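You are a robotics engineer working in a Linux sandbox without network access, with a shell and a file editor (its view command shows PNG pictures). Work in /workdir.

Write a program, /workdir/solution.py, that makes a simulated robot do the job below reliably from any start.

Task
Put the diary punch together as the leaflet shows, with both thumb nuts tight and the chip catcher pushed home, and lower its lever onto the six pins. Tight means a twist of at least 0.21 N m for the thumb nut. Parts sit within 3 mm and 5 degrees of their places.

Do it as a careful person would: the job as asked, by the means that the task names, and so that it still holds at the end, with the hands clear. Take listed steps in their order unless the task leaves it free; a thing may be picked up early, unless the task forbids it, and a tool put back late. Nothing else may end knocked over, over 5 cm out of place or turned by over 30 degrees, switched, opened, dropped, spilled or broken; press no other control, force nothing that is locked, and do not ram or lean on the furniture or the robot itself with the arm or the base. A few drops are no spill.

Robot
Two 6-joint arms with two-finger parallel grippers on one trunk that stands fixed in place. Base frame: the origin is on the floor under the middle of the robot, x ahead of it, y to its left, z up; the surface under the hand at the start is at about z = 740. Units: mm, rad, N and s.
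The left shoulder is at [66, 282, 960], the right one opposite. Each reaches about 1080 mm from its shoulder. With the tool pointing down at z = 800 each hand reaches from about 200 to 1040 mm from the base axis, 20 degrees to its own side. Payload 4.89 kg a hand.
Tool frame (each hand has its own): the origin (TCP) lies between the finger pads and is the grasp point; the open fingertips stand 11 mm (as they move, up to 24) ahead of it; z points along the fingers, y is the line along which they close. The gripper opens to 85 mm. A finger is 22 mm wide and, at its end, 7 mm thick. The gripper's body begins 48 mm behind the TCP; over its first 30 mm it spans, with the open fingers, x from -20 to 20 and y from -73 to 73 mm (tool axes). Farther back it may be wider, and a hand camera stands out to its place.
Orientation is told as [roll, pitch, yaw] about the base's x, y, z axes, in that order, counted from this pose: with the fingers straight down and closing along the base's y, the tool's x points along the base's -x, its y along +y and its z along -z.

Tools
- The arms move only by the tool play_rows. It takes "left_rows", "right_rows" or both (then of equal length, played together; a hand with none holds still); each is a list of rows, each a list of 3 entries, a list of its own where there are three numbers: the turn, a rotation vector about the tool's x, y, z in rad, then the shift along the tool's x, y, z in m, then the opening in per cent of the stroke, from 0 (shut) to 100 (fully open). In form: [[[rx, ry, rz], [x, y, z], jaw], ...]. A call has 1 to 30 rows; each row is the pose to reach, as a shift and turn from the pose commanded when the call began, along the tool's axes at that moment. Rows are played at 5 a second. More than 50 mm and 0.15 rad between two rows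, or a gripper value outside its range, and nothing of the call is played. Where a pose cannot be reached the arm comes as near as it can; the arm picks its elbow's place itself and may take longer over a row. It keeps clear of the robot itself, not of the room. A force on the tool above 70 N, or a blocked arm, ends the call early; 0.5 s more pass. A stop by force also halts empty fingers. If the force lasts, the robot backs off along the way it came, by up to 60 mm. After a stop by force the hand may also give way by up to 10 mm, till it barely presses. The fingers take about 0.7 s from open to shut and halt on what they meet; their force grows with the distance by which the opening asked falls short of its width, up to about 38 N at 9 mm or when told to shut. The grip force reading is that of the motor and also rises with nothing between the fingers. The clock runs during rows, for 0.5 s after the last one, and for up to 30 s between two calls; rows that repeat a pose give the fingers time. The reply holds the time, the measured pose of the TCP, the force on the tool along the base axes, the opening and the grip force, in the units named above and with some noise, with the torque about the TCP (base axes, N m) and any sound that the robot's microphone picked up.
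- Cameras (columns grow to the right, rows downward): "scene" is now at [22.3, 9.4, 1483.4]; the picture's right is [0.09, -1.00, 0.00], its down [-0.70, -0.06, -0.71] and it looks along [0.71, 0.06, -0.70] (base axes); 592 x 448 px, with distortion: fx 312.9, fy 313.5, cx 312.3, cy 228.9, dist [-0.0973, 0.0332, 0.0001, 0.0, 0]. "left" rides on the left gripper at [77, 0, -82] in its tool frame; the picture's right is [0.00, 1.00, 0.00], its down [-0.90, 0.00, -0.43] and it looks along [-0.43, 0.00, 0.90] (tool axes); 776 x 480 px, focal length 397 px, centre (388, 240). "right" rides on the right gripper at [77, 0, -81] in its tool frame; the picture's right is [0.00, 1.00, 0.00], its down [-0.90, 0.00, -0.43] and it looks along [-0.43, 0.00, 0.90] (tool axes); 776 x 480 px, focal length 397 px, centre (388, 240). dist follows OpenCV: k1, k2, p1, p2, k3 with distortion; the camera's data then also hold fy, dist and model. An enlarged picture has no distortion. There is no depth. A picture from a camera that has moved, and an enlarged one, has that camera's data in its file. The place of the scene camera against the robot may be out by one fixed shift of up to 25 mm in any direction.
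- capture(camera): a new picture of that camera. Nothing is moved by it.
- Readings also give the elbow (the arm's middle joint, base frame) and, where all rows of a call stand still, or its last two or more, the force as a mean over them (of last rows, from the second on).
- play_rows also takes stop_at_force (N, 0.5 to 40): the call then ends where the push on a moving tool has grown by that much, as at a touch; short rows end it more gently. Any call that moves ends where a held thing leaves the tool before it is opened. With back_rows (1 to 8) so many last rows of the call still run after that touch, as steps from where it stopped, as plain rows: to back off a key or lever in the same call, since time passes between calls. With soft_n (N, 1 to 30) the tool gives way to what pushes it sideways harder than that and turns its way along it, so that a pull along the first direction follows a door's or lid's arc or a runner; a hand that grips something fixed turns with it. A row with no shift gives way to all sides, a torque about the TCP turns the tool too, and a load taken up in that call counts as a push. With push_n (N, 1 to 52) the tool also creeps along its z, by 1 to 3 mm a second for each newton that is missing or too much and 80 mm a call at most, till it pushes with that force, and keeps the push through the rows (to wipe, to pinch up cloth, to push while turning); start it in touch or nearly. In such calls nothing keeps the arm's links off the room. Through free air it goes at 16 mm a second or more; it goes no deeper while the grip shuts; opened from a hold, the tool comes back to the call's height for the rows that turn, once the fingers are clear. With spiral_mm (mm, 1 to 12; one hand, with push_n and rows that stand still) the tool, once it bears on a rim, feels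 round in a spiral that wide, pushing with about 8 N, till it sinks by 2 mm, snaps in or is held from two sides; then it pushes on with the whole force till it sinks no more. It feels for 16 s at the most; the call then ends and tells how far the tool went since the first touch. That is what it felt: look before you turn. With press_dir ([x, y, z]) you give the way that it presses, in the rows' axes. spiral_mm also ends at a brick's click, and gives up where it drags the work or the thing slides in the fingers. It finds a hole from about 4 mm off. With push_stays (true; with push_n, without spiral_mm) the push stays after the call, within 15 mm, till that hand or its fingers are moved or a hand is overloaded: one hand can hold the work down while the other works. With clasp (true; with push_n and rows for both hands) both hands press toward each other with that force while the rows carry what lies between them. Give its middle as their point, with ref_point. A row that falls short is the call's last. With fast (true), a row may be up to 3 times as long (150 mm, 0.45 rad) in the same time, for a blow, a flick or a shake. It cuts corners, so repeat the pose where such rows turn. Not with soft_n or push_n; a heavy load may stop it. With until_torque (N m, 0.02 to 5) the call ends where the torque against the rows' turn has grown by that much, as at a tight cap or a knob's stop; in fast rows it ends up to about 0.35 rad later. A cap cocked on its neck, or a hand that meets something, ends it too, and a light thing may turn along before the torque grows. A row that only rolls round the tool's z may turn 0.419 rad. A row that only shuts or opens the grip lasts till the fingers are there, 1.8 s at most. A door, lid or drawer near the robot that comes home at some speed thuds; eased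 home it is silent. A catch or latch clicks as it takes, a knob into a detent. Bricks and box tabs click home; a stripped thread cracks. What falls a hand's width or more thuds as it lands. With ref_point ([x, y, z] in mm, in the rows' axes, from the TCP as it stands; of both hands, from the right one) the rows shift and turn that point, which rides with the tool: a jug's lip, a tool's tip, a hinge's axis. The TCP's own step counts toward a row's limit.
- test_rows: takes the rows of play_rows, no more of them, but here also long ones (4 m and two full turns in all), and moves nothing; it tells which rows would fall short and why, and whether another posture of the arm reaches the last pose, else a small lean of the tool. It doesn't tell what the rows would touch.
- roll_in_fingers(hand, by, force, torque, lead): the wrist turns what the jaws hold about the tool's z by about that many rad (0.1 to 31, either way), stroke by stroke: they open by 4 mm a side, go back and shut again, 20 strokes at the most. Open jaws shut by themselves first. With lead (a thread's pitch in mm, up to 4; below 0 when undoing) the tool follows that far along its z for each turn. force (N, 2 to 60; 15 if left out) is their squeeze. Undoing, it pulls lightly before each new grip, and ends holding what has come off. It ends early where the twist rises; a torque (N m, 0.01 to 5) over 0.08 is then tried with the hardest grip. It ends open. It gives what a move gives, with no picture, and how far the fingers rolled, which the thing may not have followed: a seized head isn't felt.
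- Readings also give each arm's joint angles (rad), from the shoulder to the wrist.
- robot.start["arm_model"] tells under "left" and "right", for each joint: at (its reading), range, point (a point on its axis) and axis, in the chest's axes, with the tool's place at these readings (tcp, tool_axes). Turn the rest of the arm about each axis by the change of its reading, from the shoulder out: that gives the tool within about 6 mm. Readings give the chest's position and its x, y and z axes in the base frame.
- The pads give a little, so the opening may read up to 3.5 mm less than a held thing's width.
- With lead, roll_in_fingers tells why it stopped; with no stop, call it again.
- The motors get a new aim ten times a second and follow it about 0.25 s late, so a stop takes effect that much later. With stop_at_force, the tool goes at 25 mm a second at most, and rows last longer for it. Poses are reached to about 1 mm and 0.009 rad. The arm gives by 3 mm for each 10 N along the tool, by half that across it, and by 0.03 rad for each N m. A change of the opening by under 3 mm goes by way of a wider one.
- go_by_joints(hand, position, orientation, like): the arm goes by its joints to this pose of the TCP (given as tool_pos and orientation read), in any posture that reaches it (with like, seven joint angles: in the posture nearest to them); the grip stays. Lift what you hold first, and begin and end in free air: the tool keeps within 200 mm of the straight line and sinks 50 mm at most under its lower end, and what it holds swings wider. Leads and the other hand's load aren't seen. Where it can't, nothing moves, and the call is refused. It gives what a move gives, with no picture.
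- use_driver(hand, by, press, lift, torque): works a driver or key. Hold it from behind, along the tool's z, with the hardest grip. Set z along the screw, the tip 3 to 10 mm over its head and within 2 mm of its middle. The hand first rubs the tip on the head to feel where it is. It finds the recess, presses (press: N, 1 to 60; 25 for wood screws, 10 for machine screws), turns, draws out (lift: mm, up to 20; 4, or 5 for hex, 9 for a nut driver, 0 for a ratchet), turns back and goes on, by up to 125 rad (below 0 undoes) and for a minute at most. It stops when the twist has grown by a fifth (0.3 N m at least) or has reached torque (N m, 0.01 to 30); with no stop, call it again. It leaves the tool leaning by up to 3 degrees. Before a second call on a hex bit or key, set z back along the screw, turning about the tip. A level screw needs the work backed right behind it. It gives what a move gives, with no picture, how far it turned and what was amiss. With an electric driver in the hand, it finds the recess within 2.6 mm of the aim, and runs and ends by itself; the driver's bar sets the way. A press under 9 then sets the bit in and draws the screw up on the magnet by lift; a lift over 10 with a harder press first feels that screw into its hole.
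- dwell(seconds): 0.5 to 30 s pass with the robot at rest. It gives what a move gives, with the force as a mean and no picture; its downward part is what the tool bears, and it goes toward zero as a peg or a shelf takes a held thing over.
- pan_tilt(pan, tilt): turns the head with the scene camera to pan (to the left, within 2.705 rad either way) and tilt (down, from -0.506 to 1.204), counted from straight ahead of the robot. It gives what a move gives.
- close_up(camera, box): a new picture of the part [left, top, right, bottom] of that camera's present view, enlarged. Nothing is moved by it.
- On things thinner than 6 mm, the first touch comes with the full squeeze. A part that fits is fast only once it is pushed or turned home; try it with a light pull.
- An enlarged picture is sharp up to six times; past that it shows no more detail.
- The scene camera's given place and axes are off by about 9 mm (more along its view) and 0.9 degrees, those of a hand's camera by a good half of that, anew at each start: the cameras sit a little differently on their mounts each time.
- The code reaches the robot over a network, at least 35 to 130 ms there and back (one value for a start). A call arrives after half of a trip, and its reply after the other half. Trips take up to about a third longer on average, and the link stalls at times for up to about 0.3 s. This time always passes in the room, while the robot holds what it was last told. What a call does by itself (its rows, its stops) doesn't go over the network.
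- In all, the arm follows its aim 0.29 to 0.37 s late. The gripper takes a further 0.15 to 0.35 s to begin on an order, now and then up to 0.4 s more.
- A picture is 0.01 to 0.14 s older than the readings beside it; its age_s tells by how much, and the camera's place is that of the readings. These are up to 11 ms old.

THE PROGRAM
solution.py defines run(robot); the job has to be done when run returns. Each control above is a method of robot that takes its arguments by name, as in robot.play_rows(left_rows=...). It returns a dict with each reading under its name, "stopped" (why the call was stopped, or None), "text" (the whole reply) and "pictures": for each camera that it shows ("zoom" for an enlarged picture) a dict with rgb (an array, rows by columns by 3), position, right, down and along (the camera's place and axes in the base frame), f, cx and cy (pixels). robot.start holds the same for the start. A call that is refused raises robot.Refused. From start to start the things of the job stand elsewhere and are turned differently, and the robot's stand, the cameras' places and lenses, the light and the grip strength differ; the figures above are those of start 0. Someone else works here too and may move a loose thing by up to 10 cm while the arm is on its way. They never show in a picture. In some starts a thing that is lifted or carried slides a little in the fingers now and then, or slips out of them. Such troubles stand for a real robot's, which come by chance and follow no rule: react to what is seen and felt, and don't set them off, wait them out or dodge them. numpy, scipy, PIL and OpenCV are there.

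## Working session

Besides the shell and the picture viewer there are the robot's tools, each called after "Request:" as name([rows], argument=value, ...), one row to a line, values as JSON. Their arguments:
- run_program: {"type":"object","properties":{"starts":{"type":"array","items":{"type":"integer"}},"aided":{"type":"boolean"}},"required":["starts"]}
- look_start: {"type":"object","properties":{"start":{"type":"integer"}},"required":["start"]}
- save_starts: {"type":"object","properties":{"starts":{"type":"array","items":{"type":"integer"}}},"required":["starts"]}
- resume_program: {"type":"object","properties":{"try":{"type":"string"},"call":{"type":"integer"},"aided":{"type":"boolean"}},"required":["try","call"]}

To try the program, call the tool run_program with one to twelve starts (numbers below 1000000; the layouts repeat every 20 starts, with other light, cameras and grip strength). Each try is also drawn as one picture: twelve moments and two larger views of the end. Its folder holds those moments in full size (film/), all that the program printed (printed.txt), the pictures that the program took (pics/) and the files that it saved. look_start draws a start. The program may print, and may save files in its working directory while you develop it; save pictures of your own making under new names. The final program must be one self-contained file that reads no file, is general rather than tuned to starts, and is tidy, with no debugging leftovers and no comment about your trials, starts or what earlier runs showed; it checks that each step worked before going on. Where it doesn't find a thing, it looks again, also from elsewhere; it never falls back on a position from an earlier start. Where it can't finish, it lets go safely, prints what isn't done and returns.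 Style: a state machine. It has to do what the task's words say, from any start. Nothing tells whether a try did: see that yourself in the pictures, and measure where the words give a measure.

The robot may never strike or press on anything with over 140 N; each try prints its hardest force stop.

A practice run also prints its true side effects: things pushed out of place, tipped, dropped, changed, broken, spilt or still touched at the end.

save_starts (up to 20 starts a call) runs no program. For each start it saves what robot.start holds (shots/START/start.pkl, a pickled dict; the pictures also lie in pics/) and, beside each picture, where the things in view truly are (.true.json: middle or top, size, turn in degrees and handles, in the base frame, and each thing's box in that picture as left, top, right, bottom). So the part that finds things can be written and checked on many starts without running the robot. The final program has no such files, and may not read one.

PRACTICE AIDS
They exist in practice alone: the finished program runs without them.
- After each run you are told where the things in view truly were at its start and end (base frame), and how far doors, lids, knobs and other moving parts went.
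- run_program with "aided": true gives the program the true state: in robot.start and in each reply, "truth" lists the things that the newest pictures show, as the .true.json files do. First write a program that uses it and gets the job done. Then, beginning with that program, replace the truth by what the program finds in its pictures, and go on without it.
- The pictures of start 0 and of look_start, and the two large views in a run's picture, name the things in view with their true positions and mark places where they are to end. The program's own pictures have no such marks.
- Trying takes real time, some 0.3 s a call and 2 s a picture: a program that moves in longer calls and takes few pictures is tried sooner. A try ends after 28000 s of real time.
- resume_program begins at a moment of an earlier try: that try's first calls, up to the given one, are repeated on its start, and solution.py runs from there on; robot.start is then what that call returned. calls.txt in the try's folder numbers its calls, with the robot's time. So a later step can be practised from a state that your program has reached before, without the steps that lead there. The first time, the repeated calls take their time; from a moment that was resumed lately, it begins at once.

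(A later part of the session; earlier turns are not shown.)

```bash
cd /workdir; ls; wc -l src/*; cat dev/build.sh; cat src/a_head.py src/b_arm.py
```

```text
__pycache__
data
dev
pics
runs
shots
solution.py
src
src_v0
start0
  149 src/a_head.py
  148 src/b_arm.py
   86 src/c_view.py
  320 src/d_sight.py
  154 src/e_parts.py
  314 src/f_bench.py
  248 src/g_job.py
 1419 total
cd /workdir; cat src/[a-g]_*.py > solution.py; [ "$1" = spy ] && cat dev/spy.py >> solution.py; [ -n "$2" ] && cat $2 >> solution.py; python3 -c "import ast;ast.parse(open('solution.py').read())"; wc -l solution.py
"""Puts the six-hole diary punch together as its leaflet shows.

Order: chip catcher, die plate, pin guide, two thumb nuts, six pins, lever.
Lengths are in mm, angles in rad, forces in N. Poses are 4 x 4 matrices in the
base frame. The punch's own frame lies on the table midway between its studs,
with x towards the lever's hinge and y along the row of holes.
"""
from contextlib import suppress
from copy import copy
from dataclasses import dataclass, replace
from enum import Enum
from itertools import product

import cv2
import numpy as np
from scipy import fft, ndimage
from scipy.spatial.transform import Rotation

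TABLE_Z = 740.0                 # rough; measured once the punch is in view

# The punch, in its own frame.
PLATE_TOP = 6.0
BLOCK_TOP = 36.0
TUNNEL_MOUTH = -45.0
STUD_Y = 78.0
STUD_TOP = 73.0
PIN_HOLES_Y = 19.0 * np.arange(-2.5, 3.0)
HINGE = np.array([65.0, 0.0, 102.0])
LEVER_OPEN = np.radians(125)
HANDLE_RADIUS = 168.0

# The parts. Each has its origin in the middle of its underside.
DIE_THICK = 9.0
DIE_REST = 12.0
GUIDE_THICK = 20.0
GUIDE_TOP = BLOCK_TOP + DIE_THICK + GUIDE_THICK
CATCHER_HOME = -8.0
NUT_HEIGHT = 18.0
NUT_WIDTH = 27.0
NUT_OPENING = 37.0
PIN_LENGTH = 47.0
PIN_HEAD = 12.0
PIN_IN_RACK = 5.0
RACK_TOP = 19.0
RACK_MARGIN = 21.0              # from the outer pins to its edge
PIN_SEAT = GUIDE_TOP - 16.5

# Twists on a thumb nut, in N m. It is tight from 0.21 on.
SNUG = 0.12
TIGHT_ENOUGH = 0.30
TIGHTEN_TO = 0.45

# The gripper and its camera.
STROKE = 85.0
PINCH = 19.0                    # ahead of the TCP: where the pads hold a part
CAMERA_AT = np.array([77.0, 0.0, -82.0])
CLEAR_SIGHT = np.array([-0.36, 0.0, 0.93])      # a line of sight that passes the fingers
MOUNT_SPREAD = (4, 4, 7, 0.012, 0.012, 0.012)
CARRY_HEIGHT = 170.0            # of the TCP over the table

# Shades in the pictures.
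SHADE_NOISE = 3.0
BRASS = 80.0                    # the yellowness that tells a pin's head from wood

SETBACKS_A_STEP = 6
SETBACKS_IN_ALL = 30

X, Y, Z = np.eye(3)
FLIP = np.diag([-1.0, 1.0, -1.0, 1.0])     # a tool that points straight down
MIRROR = np.diag([1.0, -1.0, 1.0, 1.0])


class Setback(Exception):
    """A step went wrong in a way that another attempt may mend."""


# --------------------------------------------------------------------------
# Poses
# --------------------------------------------------------------------------

def turn(vector):
    return Rotation.from_rotvec(vector).as_matrix()


def turn_vector(matrix):
    return Rotation.from_matrix(matrix).as_rotvec()


def pose(position=(0, 0, 0), axes=None):
    result = np.eye(4)
    result[:3, 3] = position
    if axes is not None:
        result[:3, :3] = axes
    return result


def nudge(change):
    return pose(change[:3], turn(change[3:]))


def change_of(frame):
    return np.concatenate([frame[:3, 3], turn_vector(frame[:3, :3])])


def upright(position, yaw):
    return pose(position, turn(Z * yaw))


def tool_axes(pitch=0.0, yaw=0.0, roll=0.0):
    """Axes of a tool that is turned from pointing straight down."""
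    return Rotation.from_euler('xyz', [roll, pitch, yaw]).as_matrix() @ FLIP[:3, :3]


def inverse(frame):
    return np.linalg.inv(frame)


def place(frame, points):
    return np.asarray(points, float) @ frame[:3, :3].T + frame[:3, 3]


def shifted(frame, shift):
    return pose(frame[:3, 3] + shift, frame[:3, :3])


def heading(frame):
    return np.arctan2(frame[1, 0], frame[0, 0])


def tool_yaw(tool):
    return heading(tool @ FLIP)


def unit(vectors):
    vectors = np.asarray(vectors, float)
    return vectors / np.maximum(np.linalg.norm(vectors, axis=-1, keepdims=True), 1e-9)


def gap(a, b):
    """Distance and angle between two poses."""
    return (np.linalg.norm(a[:3, 3] - b[:3, 3]),
            np.linalg.norm(turn_vector(a[:3, :3].T @ b[:3, :3])))


def blend(a, b, share):
    swing = turn_vector(a[:3, :3].T @ b[:3, :3])
    return pose(a[:3, 3] + share * (b[:3, 3] - a[:3, 3]), a[:3, :3] @ turn(share * swing))


# --------------------------------------------------------------------------
# Arms
# --------------------------------------------------------------------------

class Arm:
    """One arm. Rows count from the commanded pose, so that pose is tracked as `aim`."""

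    def __init__(self, robot, name):
        self.robot = robot
        self.name = name
        self.side = 1 if name == 'left' else -1
        self.read(robot.start)
        self.lens = robot.start['pictures'][name]
        self.mount = inverse(self.tool) @ given_pose(self.lens)
        self.opening = min(self.width, STROKE)
        self.take_aim_from_reading()
        self.measure_links(robot.start)

    def read(self, reply):
        roll, pitch, yaw = reply[self.name + '_orientation']
        self.tool = pose(reply[self.name + '_tool_pos'], tool_axes(pitch, yaw, roll))
        self.force = np.array(reply[self.name + '_force'])
        self.moment = np.array(reply[self.name + '_moment'])
        self.width = reply[self.name + '_width']
        self.squeeze = reply[self.name + '_grasp_force']

    def take_aim_from_reading(self):
        self.aim = self.tool.copy()
        self.readings = 1

    def measure_links(self, start):
        model = start['arm_model'][self.name]
        chest = pose(start['chest position'], np.array(start['chest axes']).T)
        joints = place(chest, model['point'])
        across = unit(chest[:3, :3] @ model['axis'][1])
        tcp = place(chest, model['tcp'])
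        along = chest[:3, :3] @ model['tool_axes'][2]

        def in_plane(vector):
            return np.linalg.norm(vector - across * (vector @ across))

        self.shoulder = joints[0]
        self.span = in_plane(joints[3] - joints[1]) + in_plane(joints[4] - joints[3])
        self.hand_length = (tcp - joints[5]) @ along
        wrist = tcp - self.hand_length * along
        self.wrist_length = np.linalg.norm(wrist - joints[5])
        self.wrist_offset = (wrist - joints[0]) @ across

    def spare_reach(self, tool):
        """How far the elbow is from being stretched out with the tool at this pose."""
        wrist = tool[:3, 3] - self.hand_length * tool[:3, 2] - self.shoulder
        distance = max(np.hypot(wrist[0], wrist[1]), 2 * abs(self.wrist_offset))
        bearing = np.arctan2(wrist[1], wrist[0]) - np.arcsin(self.wrist_offset / distance)
        across = turn(Z * bearing) @ Y
        forearm_end = (wrist - self.wrist_offset * across
                       + self.wrist_length * unit(np.cross(across, tool[:3, 2])))
        return self.span - np.linalg.norm(forearm_end)

    def play(self, poses, **options):
        """Plays one call. Returns why it was stopped, or None."""
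        start, back = self.aim, inverse(self.aim)
        rows = []
        for target in poses:
            step = back @ target
            rows.append([turn_vector(step[:3, :3]).tolist(), (step[:3, 3] / 1000).tolist(),
                         float(100 * self.opening / STROKE)])
        reply = self.robot.play_rows(**{self.name + '_rows': rows}, **options)
        self.read(reply)
        stopped = reply['stopped']
        if stopped and "row's line" in stopped:
            self.aim = min((blend(a, b, share) for a, b in zip([start] + poses, poses)
                            for share in np.linspace(0, 1, 11)),
                           key=lambda on_line: np.dot(gap(on_line, self.tool), (1, 100)))
        elif stopped or 'push_n' in options:
            self.take_aim_from_reading()
        else:
            self.aim = poses[-1]
        if stopped and 'left the tool' in stopped:
            raise Setback('the part slipped out of the fingers')
        if stopped and not options:
            raise Setback('the %s arm was stopped: %s' % (self.name, stopped))
        return stopped

    def rows_to(self, targets, step, swing):
        poses, last = [], self.aim
        for target in targets:
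            distance, angle = gap(last, target)
            count = int(np.ceil(max(distance / step, angle / swing, 1e-3)))
            poses += [blend(last, target, (k + 1) / count) for k in range(count)]
            last = target
        return poses

    def move(self, *targets, step=35.0, swing=0.13, rest=2, free=True):
        """Moves through the poses in straight lines. `free`: the tool ends touching nothing."""
        poses = self.rows_to(targets, step, swing) + [targets[-1]] * rest
        for first in range(0, len(poses), 30):
            self.play(poses[first:first + 30])
        if free and rest >= 2:
            distance, angle = gap(self.aim, self.tool)
            if distance > 12 or angle > 0.08:
                self.take_aim_from_reading()
                raise Setback('the %s arm fell short of a pose' % self.name)
            self.readings += 1
            self.aim = blend(self.aim, self.tool, max(0.15, 1 / self.readings))

    def settle(self, target, point=(0, 0, 0), within=0.4):
        """Nudges the tool until a point that rides with it stands over its target."""
        for _ in range(4):
            miss = place(target, point) - place(self.tool, point)
            twist = turn_vector(target[:3, :3] @ self.tool[:3, :3].T)
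            if np.hypot(miss[0], miss[1]) < within and abs(twist[2]) < 0.005:
                return
            nudged = pose(self.aim[:3, 3], turn(0.6 * twist) @ self.aim[:3, :3])
            nudged = shifted(nudged, place(self.aim, point) + 0.7 * miss - place(nudged, point))
            self.move(nudged, rest=1)

    def feel(self, shift, force, step=5.0):
        """Moves straight by `shift` till something pushes back. Tells whether it did."""
        poses = self.rows_to([shifted(self.aim, shift)], step, 0.1)
        return any(self.play(poses[first:first + 30], stop_at_force=force)
                   for first in range(0, len(poses), 30))

    def search_hole(self, force, radius):
        """Feels round in a spiral, pressing straight down."""
        down = self.aim[:3, :3].T @ -Z
        self.play([self.aim] * 2, push_n=force, spiral_mm=radius, press_dir=down.tolist())

    def grip(self, opening):
        self.opening = opening
        self.play([self.aim] * 2)

    def dwell(self, seconds):
        self.read(self.robot.dwell(seconds=seconds))

    def look(self, around=None):
        """A picture from the hand's camera; enlarged to just show the points `around`."""
        if around is None:
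            return View(self.robot.capture(camera=self.name)['pictures'][self.name], self)
        rows, columns = self.lens['rgb'].shape[:2]
        seen = place(inverse(self.tool @ self.mount), around)
        pixels = seen[:, :2] / seen[:, 2:] * self.lens['f'] + (self.lens['cx'], self.lens['cy'])
        low, high = pixels.min(0), pixels.max(0)
        size = np.array([columns, rows]) * np.clip(max((high - low) / (columns, rows)), 0.2, 1)
        corner = np.clip((low + high - size) / 2, 0, (columns, rows) - size)
        box = [int(value) for value in (*corner, *(corner + size))]
        return View(self.robot.close_up(camera=self.name, box=box)['pictures']['zoom'], self)
```

```bash
cd /workdir; cat src/c_view.py src/d_sight.py
```

```text
# --------------------------------------------------------------------------
# Pictures
# --------------------------------------------------------------------------

def given_pose(picture):
    axes = np.array([picture['right'], picture['down'], picture['along']]).T
    return pose(picture['position'], Rotation.from_matrix(axes).as_matrix())


def box_corners(xs, ys, zs):
    return np.array(list(product(xs, ys, zs)), float)


def fingertip(width):
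    """How far ahead of the TCP the fingers end at this opening."""
    return np.sqrt(57.0 ** 2 - (width / 2 - 5) ** 2) - 32.5


def gripper_solids(width):
    """Convex pieces of the gripper at this opening, in the tool's frame."""
    half, tip = width / 2, fingertip(width)
    solids = []
    for side in (1, -1):
        root = box_corners((-12, 12), (side * half, side * (half + 14)), (tip - 38,))
        end = box_corners((-11, 11), (side * half, side * (half + 8)), (tip,))
        joint = box_corners((-20, 20), (side * (half + 2), side * (half + 32)), (tip - 52, tip - 38))
        body = box_corners((-20, 20), (side * 6, side * 73), (-60,))
        solids += [np.vstack([root, end]), np.vstack([joint, body])]
    return solids


class View:
    """A picture with its camera. A hand's camera is placed by that hand's tool."""

    def __init__(self, picture, arm=None):
        self.rgb = cv2.GaussianBlur(picture['rgb'].astype(np.float32), (0, 0), 0.6)
        self.focal = np.array([picture['f'], picture.get('fy', picture['f'])])
        self.centre = np.array([picture['cx'], picture['cy']]) - 0.5
        self.radial = tuple(picture.get('dist', (0, 0)))[:2]
        self.clear = np.ones(self.rgb.shape[:2], np.uint8)
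        self.believed = arm.tool @ arm.mount if arm else given_pose(picture)
        self.camera = self.believed
        if arm:
            for solid in gripper_solids(arm.width):
                self.cover(place(arm.tool, solid))

    @property
    def eye(self):
        return self.camera[:3, 3]

    def pixels(self, points):
        seen = (np.asarray(points, float) - self.eye) @ self.camera[:3, :3]
        flat = seen[..., :2] / np.maximum(seen[..., 2:], 1.0)
        if any(self.radial):
            square = np.minimum((flat ** 2).sum(-1, keepdims=True), 4.0)
            flat = flat * (1 + self.radial[0] * square + self.radial[1] * square ** 2)
        return flat * self.focal + self.centre

    def scale(self, point):
        """Pixels to the mm at this point."""
        return self.focal[0] / max((point - self.eye) @ self.camera[:3, 2], 1.0)

    def cover(self, solid):
        """Leaves out of account what lies behind this convex solid."""
        corners = np.clip(self.pixels(solid), -2e4, 2e4)
        cv2.fillConvexPoly(self.clear, cv2.convexHull(np.round(corners).astype(np.int32)), 0)

    def without(self, solids):
        view = copy(self)
        view.clear = self.clear.copy()
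        for solid in solids:
            view.cover(solid)
        return view

    @staticmethod
    def sample(image, pixels, method=cv2.INTER_LINEAR):
        pixels = np.clip(pixels, -1e4, 1e4).astype(np.float32)
        return cv2.remap(image, pixels[..., 0], pixels[..., 1], method)

    def shows(self, pixels):
        return self.sample(self.clear, pixels, cv2.INTER_NEAREST) > 0

    def colours(self, points):
        return self.sample(self.rgb, self.pixels(points)[None])[0]


# --------------------------------------------------------------------------
# What the things look like
# --------------------------------------------------------------------------

def bevelled(xs, ys, zs, bevel):
    spans = np.array([xs, ys, zs], float)
    return np.vstack([box_corners(*(spans + np.outer(1 - axis, (bevel, -bevel)))) for axis in np.eye(3)])


def cylinder(radius, zs, at=(0, 0), corners=20):
    angles = np.linspace(0, 2 * np.pi, corners, endpoint=False)
    return np.array([(at[0] + radius * np.cos(angle), at[1] + radius * np.sin(angle), z)
                     for z in zs for angle in angles])


def blueness(colours):
    return colours[..., 2] - colours[..., 1]


def redness(colours):
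    return colours[..., 0] - colours[..., 1]


def yellowness(colours):
    return 100 * np.log((colours[..., 1] + 15) / (colours[..., 2] + 15))


def darkness(colours):
    return -80 * np.log(colours.mean(-1) + 15)


def blackness(colours):
    """High for black, and low for any colour, even where it lies in deep shadow."""
    red, green, blue = np.moveaxis(colours, -1, 0)
    hue = (np.minimum(red, blue) - green) / (colours.mean(-1) + 15)
    return 0.6 * colours.min(-1) - 0.8 * colours.max(-1) + 100 * hue


@dataclass
class Thing:
    """A thing's looks.

    `outlines`: pairs of convex solids and a shade that is higher within their joint
    outline than outside it (None: any contrast). The first one is searched for from
    above, at the height `level`, within `margin` of it or else on the `face`.
    `least_support`: the share of each outline that a picture has to bear out.
    `tint`: a test of the face's colour, given against the picture's brightness.
    """
    name: str
    outlines: list
    least_support: tuple
    level: float = 0.0
    yaws: tuple = (0.0,)
    grain: float = 1.0
    margin: float = 0.0
    face: np.ndarray = None
    tint: callable = None


def bar(name, thickness, bore, tint):
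    holes = ([cylinder(bore, [thickness], (0, y)) for y in PIN_HOLES_Y]
             + [cylinder(bore + 1.2, [thickness], (0, y)) for y in (-STUD_Y, STUD_Y)])
    top = box_corners((-15, 15), (-92, 92), [thickness])
    face = box_corners((-11, -8, 8, 11), np.linspace(-87, 87, 13), [thickness])
    return Thing(name, [(holes, darkness), ([top], None)], (0.3, 0.6), level=thickness,
                 yaws=np.radians(np.arange(-90, 90, 2)), grain=1.25, face=face, tint=tint)


PUNCH_SOLIDS = [bevelled((-125.2, 100.2), (-100.2, 100.2), (-0.5, PLATE_TOP), 1),
                bevelled((TUNNEL_MOUTH, 80.2), (-96.2, 96.2), (0, BLOCK_TOP), 0.4),
                bevelled((52.2, 78), (20.4, 31.9), (0, 112.7), 2),
                bevelled((52.2, 78), (-31.9, -20.4), (0, 112.7), 2)]
PUNCH = Thing('punch', [
    (PUNCH_SOLIDS, blueness),
    ([box_corners((-7.6, 7.6), (-62, 62), [BLOCK_TOP])], darkness),
    ([cylinder(4.2, [6.5], (-112.3, y)) for y in (-88.2, 88.2)], redness)],
    (0.6, 0, 0), level=15, yaws=np.radians(np.arange(-42, 43, 3)), grain=4, margin=30)
TUNNEL_WALLS = [box_corners((TUNNEL_MOUTH - 1, 80), ys, zs) for ys, zs in (
    ((-96, 96), (29, BLOCK_TOP)), ((-96, -61), (PLATE_TOP, BLOCK_TOP)), ((61, 96), (PLATE_TOP, BLOCK_TOP)))]
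LEVER = Thing('lever', [([cylinder(11, (140, 200)) @ turn(-Y * np.pi / 2).T], blackness)], (0.5,))
CATCHER = Thing('chip catcher', [
    ([bevelled((-33.2, 33.2), (-60.3, 60.3), (-0.5, 21.2), 2.8),
      bevelled((-55, -25), (-9, 9), (2, 19.5), 1.7)], redness)],
    (0.55,), level=12, yaws=np.radians(np.arange(-180, 180, 5)), grain=2, margin=12)
DIE = bar('die plate', DIE_THICK, 2.8, lambda colour: colour.mean() < 1.1)
GUIDE = bar('pin guide', GUIDE_THICK, 3.15, lambda colour: colour.mean() >= 1.1)
NUT = Thing('thumb nut', [
    ([cylinder(13.6, (5, NUT_HEIGHT), corners=36)], blackness),
    ([cylinder(4.4, [NUT_HEIGHT])], darkness)],
    (0.5, 0.15), level=11, margin=9)
PIN = Thing('pin', [
    ([cylinder(5.4, (PIN_LENGTH - PIN_HEAD + 0.5, PIN_LENGTH - 0.4))], yellowness),
    ([cylinder(5.7, [PIN_LENGTH - 0.4])], None)],
    (0.4, 0.6), level=PIN_LENGTH - PIN_HEAD / 2, grain=0.75, margin=6, face=cylinder(3, [PIN_LENGTH]),
    tint=lambda colour: colour[1] > 0.6 * colour[0] and colour[1] > 1.1 * colour[2])
PIN_SHAFT = ([cylinder(3, (0, 15)), cylinder(4.8, (17, 35))], None)
HELD_PIN = replace(PIN, outlines=PIN.outlines + [PIN_SHAFT], least_support=(0.3, 0.5, 0.3))
LYING_PIN = replace(PIN, outlines=[PIN.outlines[0], PIN_SHAFT], least_support=(0.4, 0.35))


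# --------------------------------------------------------------------------
# Finding and measuring them
# --------------------------------------------------------------------------

def top_view(view, middle, half, grain):
    """The picture laid out flat on a level square. Gives its points, colours and what is seen."""
    steps = np.arange(-half, half + grain, grain)
    points = middle + np.stack([*np.meshgrid(steps, steps), np.zeros((len(steps),) * 2)], -1)
    pixels = view.pixels(points)
    return points, view.sample(view.rgb, pixels), view.shows(pixels)


def stencil(solids, yaw, grain, size):
    mask = np.zeros((2 * size + 1,) * 2, np.uint8)
    for solid in solids:
        corners = (solid @ turn(Z * yaw).T)[:, :2] / grain + size
        cv2.fillConvexPoly(mask, cv2.convexHull(np.round(16 * corners).astype(np.int32)), 1, shift=4)
    return mask


def spot(view, thing, middle, half, most=4):
    """Rough poses of things like this one that stand on a level square, best first."""
    solids, shade = thing.outlines[0]
    points, colours, seen = top_view(view, middle + Z * thing.level, half, thing.grain)
    if not seen.any():
        return []
    shades = shade(colours)
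    shades = np.where(seen, shades - np.median(shades[seen]), 0).astype(np.float32)
    size = int((np.linalg.norm(np.vstack(solids)[:, :2], axis=1).max() + 10 + thing.margin) / thing.grain)

    padded = (fft.next_fast_len(len(shades) + size, real=True),) * 2
    plain, squared = fft.rfft2(shades, padded), fft.rfft2(shades ** 2, padded)

    def means(mask, *spectra):
        kernel = fft.rfft2(mask[::-1, ::-1].astype(np.float32) / int(mask.sum()), padded)
        kept = slice(size, size + len(shades))
        return [fft.irfft2(spectrum * kernel, padded)[kept, kept] for spectrum in spectra]

    best, best_yaw = np.zeros_like(shades), np.zeros_like(shades)
    for yaw in thing.yaws:
        inside = stencil(solids, yaw, thing.grain, size)
        if thing.margin:
            window = cv2.distanceTransform(1 - inside, cv2.DIST_L2, 3) * thing.grain < thing.margin
        else:
            window = stencil([thing.face], yaw, thing.grain, size)
        level, square = means(window, plain, squared)
        scatter = np.sqrt(np.maximum(square - level ** 2, 0) + SHADE_NOISE ** 2)
        balance = float(np.sqrt(inside.sum() / (window.sum() - inside.sum())))
        likeness = (means(inside, plain)[0] - level) * balance / scatter
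        best_yaw[likeness > best] = yaw
        best = np.maximum(best, likeness)
    found = []
    while len(found) < most and best.max() > 0.45:
        peak = np.unravel_index(best.argmax(), best.shape)
        found.append(upright(points[peak] - Z * thing.level, best_yaw[peak]))
        best[np.linalg.norm(points - points[peak], axis=-1) < 22] = 0
    return found


def trace(view, frame, solids):
    """Points of the solids on their joint outline in a picture, with its outward normals."""
    points, normals, borders = [], [], []
    for solid in solids:
        pixels = view.pixels(place(frame, solid))
        order = cv2.convexHull(pixels.astype(np.float32), returnPoints=False)[:, 0]
        corners, pixels = solid[order], pixels[order]
        sides = np.roll(pixels, -1, 0) - pixels
        outward = unit(sides[:, ::-1] * (1, -1))
        ends = np.concatenate([[0], np.cumsum(np.linalg.norm(sides, axis=1))])
        along = np.linspace(0, ends[-1], int(np.clip(ends[-1] / 3, 16, 300)), endpoint=False) + 0.01
        side = np.clip(np.searchsorted(ends, along) - 1, 0, len(sides) - 1)
        share = (along - ends[side]) / np.maximum(np.diff(ends)[side], 1e-6)
        points.append(corners[side] + share[:, None] * (np.roll(corners, -1, 0) - corners)[side])
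        normals.append(outward[side])
        borders.append((outward, (outward * pixels).sum(1)))
    points, normals = np.vstack(points), np.vstack(normals)
    outside = view.pixels(place(frame, points)) + 1.5 * normals
    free = view.shows(outside[None])[0]
    for outward, offsets in borders:
        free &= (outside @ outward.T > offsets).any(1)
    return points[free], normals[free]


def nearby_edges(view, pixels, normals, shade, reach):
    """Where the picture has an edge within `reach` pixels along each normal, and how strong."""
    step = max(reach / 12, 0.5)
    offsets = step * np.arange(-round(reach / step) - 3, round(reach / step) + 4)
    lines = pixels[:, None] + offsets[:, None] * normals[:, None]
    colours = view.sample(view.rgb, lines)
    if shade is None:
        drop = np.linalg.norm(colours[:, :-4] - colours[:, 4:], axis=-1) / 2
    else:
        drop = shade(colours[:, :-4]) - shade(colours[:, 4:])
    seen = view.shows(lines)
    drop, offsets = drop * (seen[:, :-4] & seen[:, 4:]), offsets[2:-2]
    peaks = (drop[:, 1:-1] >= drop[:, :-2]) & (drop[:, 1:-1] >= drop[:, 2:])
    merit = drop[:, 1:-1] * peaks * (1 - 0.5 * (offsets[1:-1] / offsets[-1]) ** 2)
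    rows, best = np.arange(len(drop)), merit.argmax(1) + 1
    before, peak, after = drop[rows, best - 1], drop[rows, best], drop[rows, best + 1]
    offset = offsets[best] + step * np.clip((after - before) / (2 * (2 * peak - before - after) + 1e-6), -1, 1)
    return pixels + offset[:, None] * normals, merit.max(1)


@dataclass
class Sighting:
    """A measured pose, with the share of each outline that the pictures bear out."""
    thing: Thing
    frame: np.ndarray
    support: list
    mount_error: np.ndarray = None

    def __bool__(self):
        return bool(np.all(np.greater_equal(self.support, self.thing.least_support)))


def measure(views, thing, guess, spread, reach, pivot=None, calibrate=False):
    """Fits a thing's outlines to the edges in the pictures.

    `spread`: how far off the guess may be along and about its own axes, or those of
    `pivot`. `reach`: how far from their places the edges are looked for. With
    `calibrate` the way that the camera sits on its mount is fitted too.
    """
    pivot = guess if pivot is None else pivot
    from_pivot = inverse(pivot) @ guess
    spread = np.concatenate([spread, MOUNT_SPREAD if calibrate else []])
    state = np.zeros(len(spread))

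    def frame_at(state):
        change = state * spread
        if calibrate:
            for view in views:
                view.camera = view.believed @ nudge(change[6:])
        return pivot @ nudge(change[:6]) @ from_pivot

    def misses(state):
        frame = frame_at(state)
        return np.concatenate([((view.pixels(place(frame, points)) - edges) * normals).sum(1) / scale
                               for view, scale, points, normals, edges in matches])

    for reach in np.geomspace(reach, 1.0, 5):
        frame, matches, strengths, owners = frame_at(state), [], [], []
        for view in views:
            scale = view.scale(place(frame, Z * thing.level))
            for number, (solids, shade) in enumerate(thing.outlines):
                points, normals = trace(view, frame, solids)
                if len(points):
                    edges, strength = nearby_edges(view, view.pixels(place(frame, points)), normals,
                                                   shade, max(reach * scale, 2.0))
                    matches.append((view, scale, points, normals, edges))
                    strengths.append(strength)
                    owners += [number] * len(points)
        if not matches:
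            return Sighting(thing, guess, [0.0] * len(thing.outlines))
        strengths, owners = np.concatenate(strengths), np.array(owners)
        for _ in range(3):
            miss = misses(state)
            slopes = np.array([misses(state + 1e-3 * axis) - miss for axis in np.eye(len(state))]) / 1e-3
            weights = np.clip(strengths / 12, 0, 1) ** 2 / (1 + (miss / (0.3 * reach)) ** 2) / reach ** 2
            state = state - np.linalg.solve((slopes * weights) @ slopes.T + np.eye(len(state)),
                                            (slopes * weights) @ miss + state)
    scales = np.concatenate([np.full(len(points), scale) for _, scale, points, _, _ in matches])
    borne_out = (np.abs(misses(state)) < 0.3 + 0.6 / scales) & (strengths > 5)
    support = [borne_out[owners == number].sum() / max((owners == number).sum(), 16)
               for number in range(len(thing.outlines))]
    return Sighting(thing, frame_at(state), support, nudge((state * spread)[6:]) if calibrate else None)



def best_sighting(views, thing, guesses, spread, reach, pivot=None):
    """The pose that the pictures bear out best, or None."""
    sightings = [measure(views, thing, guess, spread, reach, pivot) for guess in guesses]
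    best = max(filter(None, sightings), key=lambda sighting: sum(sighting.support), default=None)
    return best.frame if best else None


def resting_near(view, thing, guess):
    """The pose of a thing that rests near this guess and as high, or None."""
    return best_sighting([view], thing, [guess], (4, 4, 0.3, 0, 0, 0.08), 5, pose(guess[:3, 3]))


def has_tint(view, thing, frame):
    if thing.tint is None:
        return True
    brightness = np.median(view.rgb.mean(-1)[view.clear > 0])
    return thing.tint(np.median(view.colours(place(frame, thing.face)), 0) / brightness)


def all_standing(view, thing, middle, most):
    """The poses of all such things that the picture shows on a level round `middle`."""
    frames = [resting_near(view, thing, guess) for guess in spot(view, thing, middle, 260, most)]
    return [frame for frame in frames if frame is not None and has_tint(view, thing, frame)]


def pin_heads(view, middle):
    """Points on the lines of sight to what look like the brass heads of pins."""
    heads = [place(frame, Z * PIN.level) for frame in spot(view, PIN, middle + Z * (15 - PIN.level), 260, 8)]
    return [head for head in heads if yellowness(view.colours([head])[0]) > BRASS - 15]


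def pin_frame(head, axis):
    """The pose of a pin that is not upright, with its y downward."""
    down = unit(axis * axis[2] - Z)
    return pose(head - PIN.level * axis, np.array([np.cross(down, axis), down, axis]).T)


def pin_pose(views, near):
    """The pose of a pin with its head over this point of the table, however it lies, or None."""
    steps, heights = np.arange(-30, 31, 2), np.arange(-10, 90, 2)
    points = near + box_corners(steps, steps, heights).reshape(len(steps), -1, 3)
    votes = sum(yellowness(view.sample(view.rgb, view.pixels(points))) > BRASS for view in views)
    votes = ndimage.gaussian_filter(votes.reshape(len(steps), len(steps), -1) ** 3.0, 2)
    head = points.reshape(-1, 3)[votes.argmax()]
    guesses = [pin_frame(head, turn(Z * yaw) @ turn(-Y * rise) @ X)
               for yaw in np.radians(np.arange(0, 360, 15)) for rise in (-0.4, 0, 0.4, 0.8)]
    lying = best_sighting(views, LYING_PIN, guesses, (3, 3, 4, 0.15, 0.15, 0.15), 5, pose(head))
    if lying is not None:
        return pin_frame(place(lying, Z * PIN.level), lying[:3, 2])
    return best_sighting(views, PIN, [pose((*head[:2], near[2] + PIN_IN_RACK))], (3, 3, 0.3, 0, 0, 0), 5)
```

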